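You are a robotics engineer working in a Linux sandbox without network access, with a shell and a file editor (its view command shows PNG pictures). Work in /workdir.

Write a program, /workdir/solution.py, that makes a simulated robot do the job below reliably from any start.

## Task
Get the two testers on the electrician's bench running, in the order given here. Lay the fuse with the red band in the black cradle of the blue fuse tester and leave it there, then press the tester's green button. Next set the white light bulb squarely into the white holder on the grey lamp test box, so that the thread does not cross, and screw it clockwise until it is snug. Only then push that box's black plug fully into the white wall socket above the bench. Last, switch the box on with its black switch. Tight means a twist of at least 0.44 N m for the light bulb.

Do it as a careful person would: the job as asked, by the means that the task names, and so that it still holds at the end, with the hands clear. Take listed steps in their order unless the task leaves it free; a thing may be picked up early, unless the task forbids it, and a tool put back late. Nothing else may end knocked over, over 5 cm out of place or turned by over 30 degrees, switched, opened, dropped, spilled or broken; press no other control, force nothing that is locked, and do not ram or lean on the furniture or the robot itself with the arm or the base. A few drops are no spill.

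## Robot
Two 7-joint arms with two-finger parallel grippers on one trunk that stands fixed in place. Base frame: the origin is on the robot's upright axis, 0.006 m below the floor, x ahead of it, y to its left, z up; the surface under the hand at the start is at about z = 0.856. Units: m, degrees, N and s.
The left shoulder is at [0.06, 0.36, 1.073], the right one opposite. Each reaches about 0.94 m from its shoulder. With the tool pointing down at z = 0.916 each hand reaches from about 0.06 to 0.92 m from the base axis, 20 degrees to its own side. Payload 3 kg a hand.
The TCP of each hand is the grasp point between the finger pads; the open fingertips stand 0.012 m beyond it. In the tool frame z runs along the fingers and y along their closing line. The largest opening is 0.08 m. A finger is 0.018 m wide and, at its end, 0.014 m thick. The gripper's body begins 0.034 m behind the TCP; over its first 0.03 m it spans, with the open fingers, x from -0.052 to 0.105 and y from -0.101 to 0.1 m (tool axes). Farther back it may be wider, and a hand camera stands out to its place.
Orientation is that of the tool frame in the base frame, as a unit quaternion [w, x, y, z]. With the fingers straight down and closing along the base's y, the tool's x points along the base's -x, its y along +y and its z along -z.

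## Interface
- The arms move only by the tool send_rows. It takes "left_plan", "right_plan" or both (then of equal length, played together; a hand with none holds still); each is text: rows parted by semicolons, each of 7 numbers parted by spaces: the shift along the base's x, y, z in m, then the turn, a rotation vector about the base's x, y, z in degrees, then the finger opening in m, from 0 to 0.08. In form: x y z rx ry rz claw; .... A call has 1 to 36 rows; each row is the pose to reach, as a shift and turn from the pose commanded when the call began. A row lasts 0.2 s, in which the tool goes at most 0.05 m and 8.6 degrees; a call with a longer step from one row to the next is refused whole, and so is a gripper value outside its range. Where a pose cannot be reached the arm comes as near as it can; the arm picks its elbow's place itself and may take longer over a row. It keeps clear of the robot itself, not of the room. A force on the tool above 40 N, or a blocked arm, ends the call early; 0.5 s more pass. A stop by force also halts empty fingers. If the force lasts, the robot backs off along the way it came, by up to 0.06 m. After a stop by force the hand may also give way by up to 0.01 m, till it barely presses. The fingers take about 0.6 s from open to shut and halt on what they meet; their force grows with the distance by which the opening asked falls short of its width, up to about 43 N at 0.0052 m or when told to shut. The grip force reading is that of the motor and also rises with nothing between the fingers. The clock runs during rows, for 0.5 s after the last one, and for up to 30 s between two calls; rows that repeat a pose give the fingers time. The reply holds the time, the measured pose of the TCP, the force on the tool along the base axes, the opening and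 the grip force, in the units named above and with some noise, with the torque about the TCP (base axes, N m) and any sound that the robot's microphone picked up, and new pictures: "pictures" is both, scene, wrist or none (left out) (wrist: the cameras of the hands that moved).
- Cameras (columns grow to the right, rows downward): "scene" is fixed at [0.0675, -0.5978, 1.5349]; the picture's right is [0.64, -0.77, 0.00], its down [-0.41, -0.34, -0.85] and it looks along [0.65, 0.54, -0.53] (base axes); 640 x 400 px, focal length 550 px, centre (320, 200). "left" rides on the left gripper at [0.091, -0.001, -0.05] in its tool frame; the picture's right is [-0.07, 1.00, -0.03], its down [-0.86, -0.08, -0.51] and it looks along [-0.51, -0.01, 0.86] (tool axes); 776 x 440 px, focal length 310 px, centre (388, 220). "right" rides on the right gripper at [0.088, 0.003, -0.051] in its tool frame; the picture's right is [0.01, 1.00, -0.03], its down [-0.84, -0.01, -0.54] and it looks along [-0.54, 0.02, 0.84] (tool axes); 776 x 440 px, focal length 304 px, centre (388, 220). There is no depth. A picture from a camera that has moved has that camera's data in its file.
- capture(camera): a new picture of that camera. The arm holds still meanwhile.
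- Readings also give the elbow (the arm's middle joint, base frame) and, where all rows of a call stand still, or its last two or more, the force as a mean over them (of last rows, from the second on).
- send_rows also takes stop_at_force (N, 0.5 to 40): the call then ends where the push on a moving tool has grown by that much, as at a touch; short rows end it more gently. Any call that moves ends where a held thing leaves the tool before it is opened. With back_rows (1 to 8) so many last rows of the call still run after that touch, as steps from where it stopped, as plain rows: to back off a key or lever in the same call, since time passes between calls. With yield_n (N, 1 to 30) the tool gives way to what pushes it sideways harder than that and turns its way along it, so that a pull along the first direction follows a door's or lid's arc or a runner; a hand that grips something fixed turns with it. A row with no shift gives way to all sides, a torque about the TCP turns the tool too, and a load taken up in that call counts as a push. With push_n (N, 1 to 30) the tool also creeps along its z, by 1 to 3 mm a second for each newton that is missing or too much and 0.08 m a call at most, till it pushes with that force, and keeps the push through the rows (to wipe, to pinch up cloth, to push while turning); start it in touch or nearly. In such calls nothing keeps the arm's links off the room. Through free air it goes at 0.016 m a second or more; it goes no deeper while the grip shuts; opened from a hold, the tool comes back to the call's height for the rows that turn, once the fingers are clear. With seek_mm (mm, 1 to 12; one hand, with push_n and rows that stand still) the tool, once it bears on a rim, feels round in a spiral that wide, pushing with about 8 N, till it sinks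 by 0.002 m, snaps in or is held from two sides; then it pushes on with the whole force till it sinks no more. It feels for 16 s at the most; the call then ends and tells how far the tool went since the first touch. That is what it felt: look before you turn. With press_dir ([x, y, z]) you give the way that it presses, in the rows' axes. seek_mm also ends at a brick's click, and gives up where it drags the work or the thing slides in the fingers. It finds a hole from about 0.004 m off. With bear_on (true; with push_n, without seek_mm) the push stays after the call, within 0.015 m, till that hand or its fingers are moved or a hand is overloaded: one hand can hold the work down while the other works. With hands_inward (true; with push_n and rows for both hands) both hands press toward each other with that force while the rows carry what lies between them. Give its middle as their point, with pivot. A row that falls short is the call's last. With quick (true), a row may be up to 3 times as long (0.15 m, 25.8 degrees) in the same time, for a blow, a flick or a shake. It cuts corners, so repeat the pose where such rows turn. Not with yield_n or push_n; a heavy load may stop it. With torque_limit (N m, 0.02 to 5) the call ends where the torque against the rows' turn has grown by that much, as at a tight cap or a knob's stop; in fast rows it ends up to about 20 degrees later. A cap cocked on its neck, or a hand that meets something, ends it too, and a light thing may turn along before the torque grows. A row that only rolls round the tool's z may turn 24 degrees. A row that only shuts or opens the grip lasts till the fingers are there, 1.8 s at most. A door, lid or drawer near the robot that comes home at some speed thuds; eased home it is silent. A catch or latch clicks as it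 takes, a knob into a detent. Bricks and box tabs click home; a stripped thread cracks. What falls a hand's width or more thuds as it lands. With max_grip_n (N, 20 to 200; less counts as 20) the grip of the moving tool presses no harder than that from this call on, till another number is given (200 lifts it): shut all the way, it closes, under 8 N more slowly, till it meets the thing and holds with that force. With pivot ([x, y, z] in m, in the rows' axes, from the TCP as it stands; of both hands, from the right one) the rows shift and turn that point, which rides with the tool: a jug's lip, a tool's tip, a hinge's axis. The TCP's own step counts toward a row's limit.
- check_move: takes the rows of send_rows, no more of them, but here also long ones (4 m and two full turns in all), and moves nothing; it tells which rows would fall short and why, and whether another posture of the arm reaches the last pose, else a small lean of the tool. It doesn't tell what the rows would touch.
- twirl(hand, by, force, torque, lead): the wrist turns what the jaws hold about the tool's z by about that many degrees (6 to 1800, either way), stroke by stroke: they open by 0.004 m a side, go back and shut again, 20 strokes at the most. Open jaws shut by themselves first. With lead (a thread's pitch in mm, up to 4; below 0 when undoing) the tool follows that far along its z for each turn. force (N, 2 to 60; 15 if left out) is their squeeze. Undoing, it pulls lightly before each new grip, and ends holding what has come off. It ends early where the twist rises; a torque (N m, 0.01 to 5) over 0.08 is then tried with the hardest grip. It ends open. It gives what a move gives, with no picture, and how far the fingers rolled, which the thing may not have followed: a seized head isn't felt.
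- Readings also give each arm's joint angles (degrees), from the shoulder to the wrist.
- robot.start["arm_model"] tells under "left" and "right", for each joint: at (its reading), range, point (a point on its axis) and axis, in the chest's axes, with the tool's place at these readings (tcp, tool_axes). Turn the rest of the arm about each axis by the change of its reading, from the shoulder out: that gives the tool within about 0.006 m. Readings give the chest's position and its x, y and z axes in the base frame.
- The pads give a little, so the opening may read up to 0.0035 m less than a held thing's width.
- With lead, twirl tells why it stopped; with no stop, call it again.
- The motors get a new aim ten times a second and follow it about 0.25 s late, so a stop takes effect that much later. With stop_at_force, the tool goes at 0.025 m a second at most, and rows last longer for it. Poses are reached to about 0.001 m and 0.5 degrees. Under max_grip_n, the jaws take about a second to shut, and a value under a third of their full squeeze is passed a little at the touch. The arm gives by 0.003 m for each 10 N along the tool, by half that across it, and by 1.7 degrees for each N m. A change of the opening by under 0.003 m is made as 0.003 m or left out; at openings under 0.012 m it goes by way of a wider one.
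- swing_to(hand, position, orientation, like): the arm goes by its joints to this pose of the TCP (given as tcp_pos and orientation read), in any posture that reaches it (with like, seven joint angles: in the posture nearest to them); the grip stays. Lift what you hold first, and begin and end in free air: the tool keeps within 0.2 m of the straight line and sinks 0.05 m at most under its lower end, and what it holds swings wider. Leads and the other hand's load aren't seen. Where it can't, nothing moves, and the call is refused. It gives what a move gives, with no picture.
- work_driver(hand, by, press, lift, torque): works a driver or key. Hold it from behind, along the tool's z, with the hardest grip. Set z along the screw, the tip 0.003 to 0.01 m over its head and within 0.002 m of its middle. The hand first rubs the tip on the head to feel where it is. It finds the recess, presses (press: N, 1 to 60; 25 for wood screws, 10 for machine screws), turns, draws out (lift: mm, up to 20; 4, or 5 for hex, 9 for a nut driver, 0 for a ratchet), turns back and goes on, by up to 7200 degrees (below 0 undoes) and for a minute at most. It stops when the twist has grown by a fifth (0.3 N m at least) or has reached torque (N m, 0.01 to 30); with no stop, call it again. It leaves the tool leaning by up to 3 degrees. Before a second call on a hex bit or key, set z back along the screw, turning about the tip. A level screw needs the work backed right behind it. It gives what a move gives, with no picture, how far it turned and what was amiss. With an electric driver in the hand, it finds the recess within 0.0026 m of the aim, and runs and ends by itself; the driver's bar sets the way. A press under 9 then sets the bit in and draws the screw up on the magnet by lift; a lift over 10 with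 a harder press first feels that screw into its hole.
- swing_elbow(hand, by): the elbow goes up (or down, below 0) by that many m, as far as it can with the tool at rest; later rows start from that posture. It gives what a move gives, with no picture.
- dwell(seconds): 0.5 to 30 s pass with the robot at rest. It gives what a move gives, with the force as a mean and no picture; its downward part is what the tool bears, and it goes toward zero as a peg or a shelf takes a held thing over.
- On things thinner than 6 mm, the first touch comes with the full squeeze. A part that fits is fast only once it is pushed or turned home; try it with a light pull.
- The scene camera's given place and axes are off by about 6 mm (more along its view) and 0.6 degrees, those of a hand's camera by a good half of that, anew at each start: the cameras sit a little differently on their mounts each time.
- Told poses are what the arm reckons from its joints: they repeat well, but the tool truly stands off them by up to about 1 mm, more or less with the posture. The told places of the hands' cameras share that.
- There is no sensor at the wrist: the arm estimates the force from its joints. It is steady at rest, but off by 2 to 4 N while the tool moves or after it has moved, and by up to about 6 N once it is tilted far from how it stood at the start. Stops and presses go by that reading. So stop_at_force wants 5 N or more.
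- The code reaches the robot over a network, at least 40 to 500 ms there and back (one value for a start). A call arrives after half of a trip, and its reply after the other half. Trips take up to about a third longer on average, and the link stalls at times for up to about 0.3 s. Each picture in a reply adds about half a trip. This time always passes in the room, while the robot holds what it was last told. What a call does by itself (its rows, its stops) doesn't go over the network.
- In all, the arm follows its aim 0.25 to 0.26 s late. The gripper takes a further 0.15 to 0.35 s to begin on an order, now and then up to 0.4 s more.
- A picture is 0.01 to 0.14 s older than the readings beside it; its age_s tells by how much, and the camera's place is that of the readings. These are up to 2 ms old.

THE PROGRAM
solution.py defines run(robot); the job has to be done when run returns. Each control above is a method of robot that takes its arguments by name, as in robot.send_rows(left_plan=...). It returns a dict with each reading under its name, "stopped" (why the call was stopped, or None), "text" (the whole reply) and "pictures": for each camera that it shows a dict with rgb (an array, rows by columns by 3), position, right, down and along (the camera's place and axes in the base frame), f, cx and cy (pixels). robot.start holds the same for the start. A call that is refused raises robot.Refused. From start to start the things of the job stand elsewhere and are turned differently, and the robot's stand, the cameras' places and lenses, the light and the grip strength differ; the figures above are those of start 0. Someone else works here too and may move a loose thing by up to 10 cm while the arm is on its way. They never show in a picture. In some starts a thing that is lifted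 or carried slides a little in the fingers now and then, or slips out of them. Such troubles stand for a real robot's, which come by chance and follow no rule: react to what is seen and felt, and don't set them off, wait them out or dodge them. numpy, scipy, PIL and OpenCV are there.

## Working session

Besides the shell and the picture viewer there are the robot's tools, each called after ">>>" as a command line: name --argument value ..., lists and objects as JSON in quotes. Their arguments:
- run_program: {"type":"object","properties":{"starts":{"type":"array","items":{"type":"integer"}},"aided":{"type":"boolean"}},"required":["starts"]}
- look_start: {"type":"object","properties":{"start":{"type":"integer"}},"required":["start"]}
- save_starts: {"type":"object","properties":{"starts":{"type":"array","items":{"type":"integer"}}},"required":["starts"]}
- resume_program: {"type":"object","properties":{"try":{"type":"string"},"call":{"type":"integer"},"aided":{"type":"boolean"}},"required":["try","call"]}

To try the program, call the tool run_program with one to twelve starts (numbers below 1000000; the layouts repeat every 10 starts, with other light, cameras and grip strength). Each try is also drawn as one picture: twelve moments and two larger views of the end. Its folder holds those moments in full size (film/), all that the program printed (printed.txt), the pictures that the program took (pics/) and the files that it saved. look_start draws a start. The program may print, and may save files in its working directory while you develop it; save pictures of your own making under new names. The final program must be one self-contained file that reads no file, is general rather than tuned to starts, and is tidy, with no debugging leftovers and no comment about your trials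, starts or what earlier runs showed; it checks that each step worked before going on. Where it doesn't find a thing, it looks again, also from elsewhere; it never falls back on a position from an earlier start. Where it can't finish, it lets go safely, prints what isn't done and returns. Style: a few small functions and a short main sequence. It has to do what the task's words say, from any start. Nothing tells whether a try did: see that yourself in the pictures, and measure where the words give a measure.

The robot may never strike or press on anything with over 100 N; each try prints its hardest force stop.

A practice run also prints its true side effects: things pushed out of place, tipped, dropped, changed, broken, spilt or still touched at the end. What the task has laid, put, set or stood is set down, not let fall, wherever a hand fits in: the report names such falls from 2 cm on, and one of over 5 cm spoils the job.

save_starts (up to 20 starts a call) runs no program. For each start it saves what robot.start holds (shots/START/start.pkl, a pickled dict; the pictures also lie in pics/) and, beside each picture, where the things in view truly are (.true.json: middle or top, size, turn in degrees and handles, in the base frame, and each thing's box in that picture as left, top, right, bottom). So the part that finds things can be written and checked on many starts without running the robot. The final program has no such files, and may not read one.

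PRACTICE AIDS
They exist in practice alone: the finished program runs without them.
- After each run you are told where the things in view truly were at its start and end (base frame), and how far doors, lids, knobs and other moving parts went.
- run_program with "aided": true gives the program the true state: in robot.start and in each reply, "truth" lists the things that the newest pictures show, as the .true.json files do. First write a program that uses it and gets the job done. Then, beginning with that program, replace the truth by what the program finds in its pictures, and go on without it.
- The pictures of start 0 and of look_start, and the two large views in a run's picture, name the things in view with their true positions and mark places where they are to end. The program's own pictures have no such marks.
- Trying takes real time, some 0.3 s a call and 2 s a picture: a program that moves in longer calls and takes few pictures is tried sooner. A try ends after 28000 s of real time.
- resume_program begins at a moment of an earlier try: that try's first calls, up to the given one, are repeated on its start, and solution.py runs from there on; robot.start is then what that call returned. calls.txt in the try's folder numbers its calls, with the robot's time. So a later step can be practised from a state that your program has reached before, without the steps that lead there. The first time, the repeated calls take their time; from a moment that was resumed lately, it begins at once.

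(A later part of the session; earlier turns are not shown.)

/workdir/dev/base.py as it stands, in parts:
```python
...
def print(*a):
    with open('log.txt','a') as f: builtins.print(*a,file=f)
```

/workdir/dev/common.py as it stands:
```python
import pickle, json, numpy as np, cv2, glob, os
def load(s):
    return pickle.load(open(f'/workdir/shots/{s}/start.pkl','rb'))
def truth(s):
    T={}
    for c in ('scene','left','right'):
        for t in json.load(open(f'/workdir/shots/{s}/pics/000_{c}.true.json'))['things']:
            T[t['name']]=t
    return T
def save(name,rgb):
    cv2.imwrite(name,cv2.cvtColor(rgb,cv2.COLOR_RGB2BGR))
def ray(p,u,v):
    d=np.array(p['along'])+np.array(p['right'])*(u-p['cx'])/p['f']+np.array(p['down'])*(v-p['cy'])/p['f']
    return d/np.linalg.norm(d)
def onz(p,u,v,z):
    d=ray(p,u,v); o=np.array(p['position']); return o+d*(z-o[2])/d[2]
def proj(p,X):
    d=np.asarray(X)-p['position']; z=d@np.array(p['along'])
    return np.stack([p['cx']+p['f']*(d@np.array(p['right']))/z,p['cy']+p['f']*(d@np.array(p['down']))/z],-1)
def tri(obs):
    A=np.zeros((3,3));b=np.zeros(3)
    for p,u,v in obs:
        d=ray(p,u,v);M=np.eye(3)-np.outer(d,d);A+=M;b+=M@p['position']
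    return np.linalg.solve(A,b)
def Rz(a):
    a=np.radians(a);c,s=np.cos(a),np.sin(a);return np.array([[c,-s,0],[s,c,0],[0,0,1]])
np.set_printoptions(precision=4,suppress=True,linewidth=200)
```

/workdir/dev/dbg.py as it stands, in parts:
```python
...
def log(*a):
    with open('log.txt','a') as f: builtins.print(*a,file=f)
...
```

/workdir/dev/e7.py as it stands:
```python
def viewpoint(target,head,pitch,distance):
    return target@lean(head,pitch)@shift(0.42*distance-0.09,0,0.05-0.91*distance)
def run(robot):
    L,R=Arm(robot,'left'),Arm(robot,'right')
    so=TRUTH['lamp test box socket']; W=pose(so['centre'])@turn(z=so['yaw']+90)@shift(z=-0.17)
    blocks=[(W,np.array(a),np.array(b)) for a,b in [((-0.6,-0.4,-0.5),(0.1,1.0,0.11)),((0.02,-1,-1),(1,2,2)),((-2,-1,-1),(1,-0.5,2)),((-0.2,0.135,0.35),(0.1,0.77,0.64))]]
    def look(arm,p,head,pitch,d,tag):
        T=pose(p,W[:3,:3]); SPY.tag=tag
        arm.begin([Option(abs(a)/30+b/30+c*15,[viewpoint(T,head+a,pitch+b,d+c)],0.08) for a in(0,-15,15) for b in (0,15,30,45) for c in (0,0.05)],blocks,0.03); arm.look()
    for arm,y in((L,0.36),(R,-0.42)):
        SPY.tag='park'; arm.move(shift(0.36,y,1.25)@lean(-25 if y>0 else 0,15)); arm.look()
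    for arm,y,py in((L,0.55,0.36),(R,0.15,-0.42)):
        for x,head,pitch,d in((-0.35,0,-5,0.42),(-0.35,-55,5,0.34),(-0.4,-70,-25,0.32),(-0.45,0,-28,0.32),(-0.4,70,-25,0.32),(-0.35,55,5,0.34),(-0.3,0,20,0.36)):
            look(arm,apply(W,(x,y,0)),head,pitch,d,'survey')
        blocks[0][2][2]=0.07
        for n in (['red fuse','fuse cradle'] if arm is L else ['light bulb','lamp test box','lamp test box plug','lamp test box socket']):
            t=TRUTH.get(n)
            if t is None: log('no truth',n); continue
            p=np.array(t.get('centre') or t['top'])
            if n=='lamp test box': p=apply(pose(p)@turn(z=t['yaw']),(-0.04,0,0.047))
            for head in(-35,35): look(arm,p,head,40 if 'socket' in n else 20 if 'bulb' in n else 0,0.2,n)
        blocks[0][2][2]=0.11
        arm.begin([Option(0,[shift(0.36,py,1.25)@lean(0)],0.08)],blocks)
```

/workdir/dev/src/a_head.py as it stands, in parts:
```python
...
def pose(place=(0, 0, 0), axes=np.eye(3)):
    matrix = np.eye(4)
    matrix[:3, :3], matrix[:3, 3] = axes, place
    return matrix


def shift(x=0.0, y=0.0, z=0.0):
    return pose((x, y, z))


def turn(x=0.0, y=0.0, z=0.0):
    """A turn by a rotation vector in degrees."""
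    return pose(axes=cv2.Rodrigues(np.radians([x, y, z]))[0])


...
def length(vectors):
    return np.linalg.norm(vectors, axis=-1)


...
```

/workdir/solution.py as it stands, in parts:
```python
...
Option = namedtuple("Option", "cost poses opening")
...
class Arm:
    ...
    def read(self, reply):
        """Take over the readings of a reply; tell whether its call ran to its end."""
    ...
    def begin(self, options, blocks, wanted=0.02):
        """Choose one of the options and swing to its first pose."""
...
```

View /tmp/m1.png

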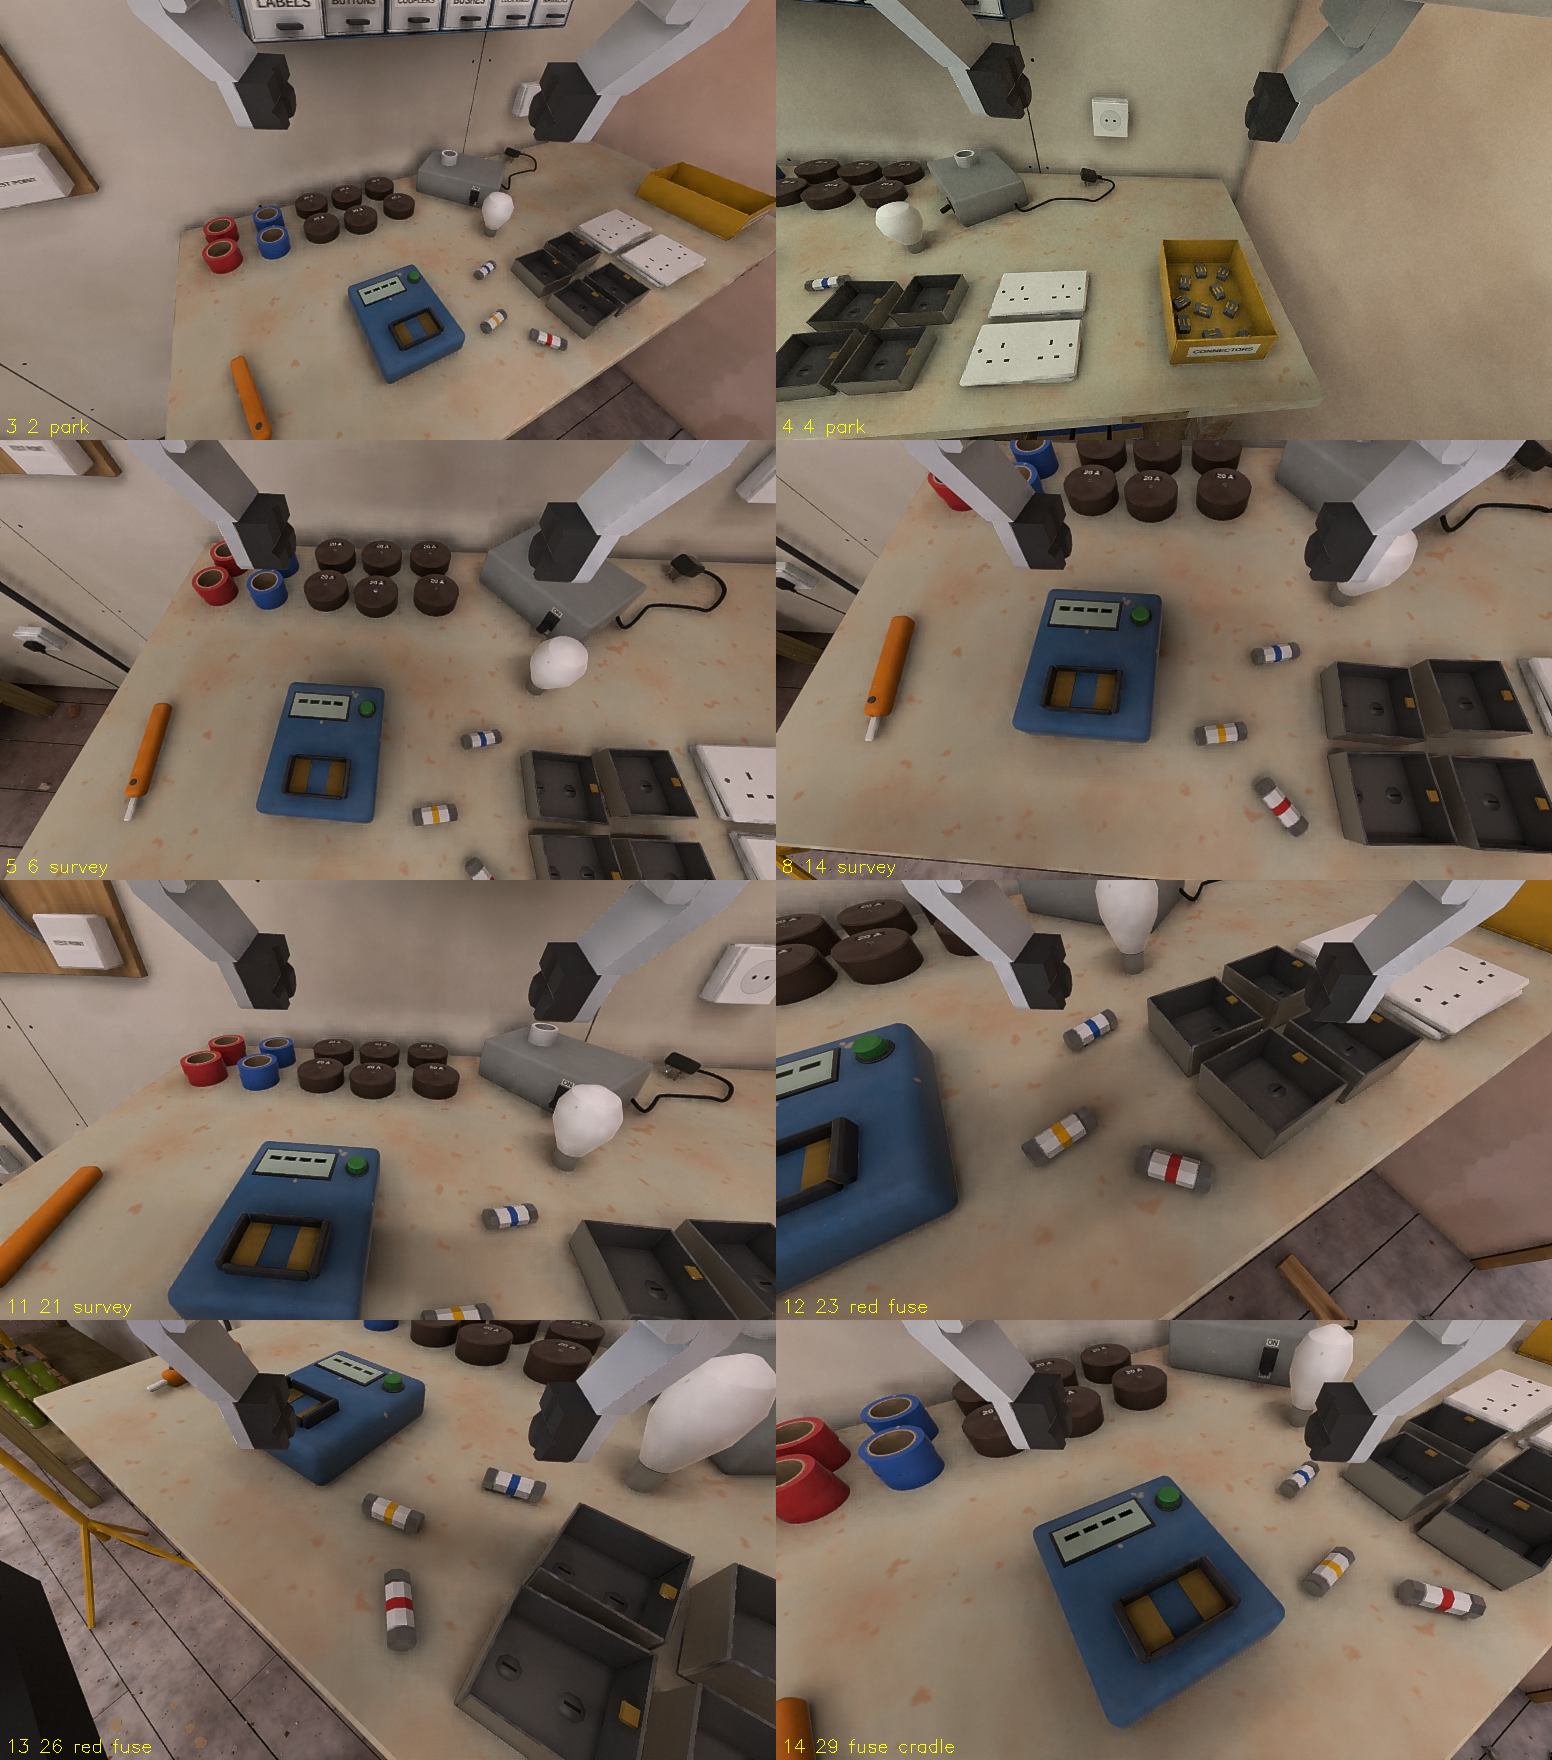

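View /tmp/m.png

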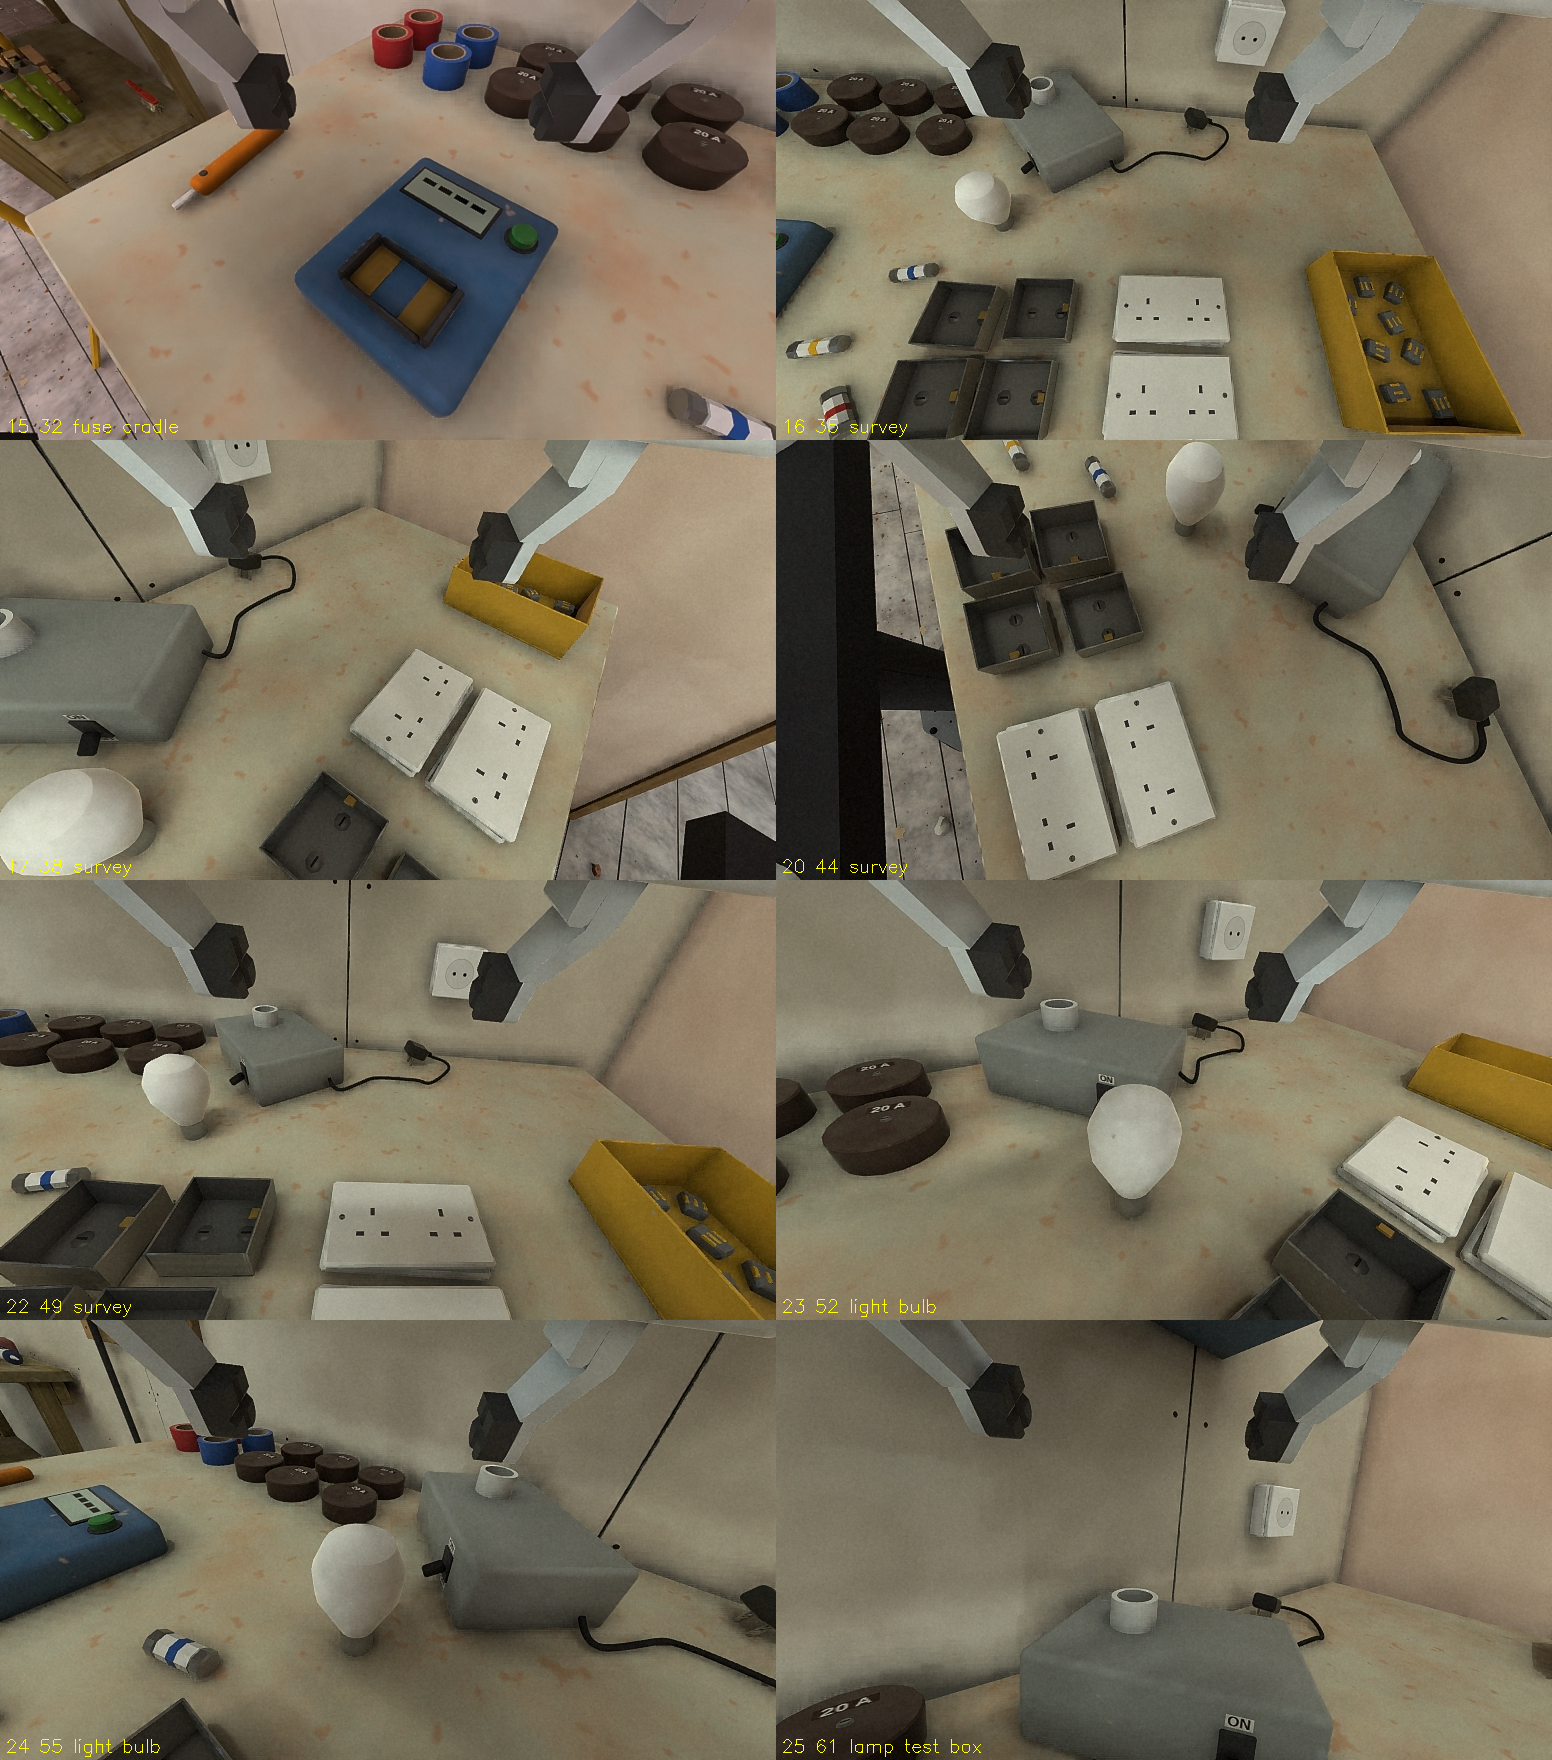

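```bash
cd /workdir && python3 - <<'E'
import re
s=open('dev/e7.py').read()
s=s.replace("""        arm.begin([Option(abs(a)/30+b/30+c*15,[viewpoint(T,head+a,pitch+b,d+c)],0.08) for a in(0,-15,15) for b in (0,15,30,45) for c in (0,0.05)],blocks,0.03); arm.look()
""","""        try: arm.begin([Option(abs(a)/30+abs(b)/30+c*15,[viewpoint(T,head+a,pitch+b,d+c)],0.08) for a in(0,-15,15,-30,30) for b in (0,15,30,45,-15) for c in (0,0.05,0.1)],blocks,0.03); arm.look()
        except Failed as e: log('FAILED',tag,head,e)
""")
s=s.replace("for head in(-35,35): look","for head in(-35,0,35): look")
open('dev/e7.py','w').write(s)
E
cat > dev/mk <<'E'
#!/bin/bash
# usage: dev/mk [files...]  -> solution.py
cd /workdir; cat "$@" > solution.py; python3 -m py_compile solution.py; rm -rf __pycache__
E
chmod +x dev/mk; dev/mk dev/src/[abc]_*.py dev/e7.py dev/dbg.py
cat > dev/ba.py <<'E'
import sys; sys.path.insert(0,'/workdir/dev')
from common import *
exec(open('/workdir/dev/src/a_head.py').read())
import time
def cam(p): return pose(p['position'],np.array([p['right'],p['down'],p['along']]).T)
def ba(P,extra=True):
    sift=cv2.SIFT_create(1500,contrastThreshold=0.02)
    F=[]
    for p in P:
        g=cv2.cvtColor(p['rgb'],cv2.COLOR_RGB2GRAY); k,d=sift.detectAndCompute(g,None); F.append((np.array([a.pt for a in k]),d))
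    C=np.array([cam(p) for p in P]); f=P[0]['f']; c=np.array([P[0]['cx'],P[0]['cy']])
    I,J,A,B=[],[],[],[]
    for i,j in combinations(range(len(P)),2):
        for m,n in cv2.BFMatcher().knnMatch(F[i][1],F[j][1],k=2):
            if m.distance<0.7*n.distance: I.append(i);J.append(j);A.append(F[i][0][m.queryIdx]);B.append(F[j][0][m.trainIdx])
    I,J,A,B=map(np.array,(I,J,A,B))
    def res(x,sel=slice(None)):
        E=shift(*x[:3]/1000)@turn(*x[3:6]); K=C@E
        def rays(U,idx):
            u=(U-c+0.25)/f
            if len(x)>6: u=(u+x[8:10]/f)*(1+x[6]/100); u=u*(1+x[7]/100*(u**2).sum(1))[:,None]
            d=np.c_[u,np.ones(len(u))]; d/=length(d)[:,None]; return np.einsum('nij,nj->ni',K[idx,:3,:3],d)
        a,b=rays(A[sel],I[sel]),rays(B[sel],J[sel]); t=K[J[sel],:3,3]-K[I[sel],:3,3]
        return f*np.sum(np.cross(a,b)*t,1)/np.hypot(length(np.cross(t,a)),length(np.cross(t,b)))
    x=np.zeros(10 if extra else 6); sel=abs(res(x))<15
    for s in (3,1,0.3):
        r=least_squares(res,x,args=(sel,),loss='cauchy',f_scale=s); x=r.x
    e=res(x); good=abs(e)<1
    cov=np.linalg.inv(r.jac.T@r.jac)*0.3**2
    return x,np.sqrt(np.diag(cov)),good.sum(),len(e),np.median(abs(e[good]))
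if __name__=='__main__':
  for rn in sys.argv[1:]:
    L=pickle.load(open(glob.glob('/workdir/runs/%s*'%rn)[0]+'/log.pkl','rb'))
    for side in('left','right'):
        P=[p for p in L if p['side']==side]
        for ex in(True,False):
            t=time.time(); x,s,g,n,m=ba(P,ex); print(rn,side,len(P),x.round(2),s.round(2),g,n,round(m,3),round(time.time()-t,1))
        x,s,g,n,m=ba([p for p in P if 'survey' in p['tag']],False); print(rn,side,'survey',x.round(2),s.round(2),g,n,round(m,3))
E
python3 dev/ba.py 014; python3 -c "
import pickle
L=pickle.load(open('runs/014_start4/log.pkl','rb'));print({k:v for k,v in L[5].items() if k not in('rgb','truth','reply')})"
```

```text
014 left 13 [ 0.33  2.55  2.4   0.38 -0.05 -0.01  0.01 -0.01 -0.12  0.18] [0.05 0.15 0.35 0.04 0.03 0.02 0.1  0.08 0.19 0.26] 977 3073 0.212 1.3
014 left 13 [ 0.31  2.57  2.4   0.36 -0.07 -0.01] [0.05 0.13 0.18 0.02 0.01 0.02] 976 3073 0.212 1.1
014 left survey [ 0.34  2.17  2.21  0.3  -0.06 -0.04] [0.06 0.27 0.41 0.04 0.02 0.04] 373 948 0.214
014 right 12 [ 1.33  0.51 -4.49 -0.03 -0.22  0.08 -0.08  0.02 -0.73 -1.18] [0.22 0.18 0.55 0.07 0.04 0.04 0.14 0.12 0.27 0.39] 415 1547 0.264 0.9
014 right 12 [ 1.25  0.52 -4.17  0.17 -0.33  0.05] [0.19 0.12 0.29 0.02 0.03 0.03] 413 1547 0.276 0.8
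014 right survey [ 1.16  0.53 -3.87  0.2  -0.31  0.01] [0.32 0.22 0.66 0.03 0.06 0.06] 185 641 0.276
{'position': array([0.4269, 0.1792, 1.2351]), 'right': array([-0.16  ,  0.987 ,  0.0123]), 'down': array([0.8394, 0.1295, 0.5279]), 'along': array([ 0.5196,  0.0948, -0.8492]), 'f': 297.9, 'cx': 388.0, 'cy': 220.0, 'age_s': 0.037, 'side': 'left', 'tag': '6 survey'}
```

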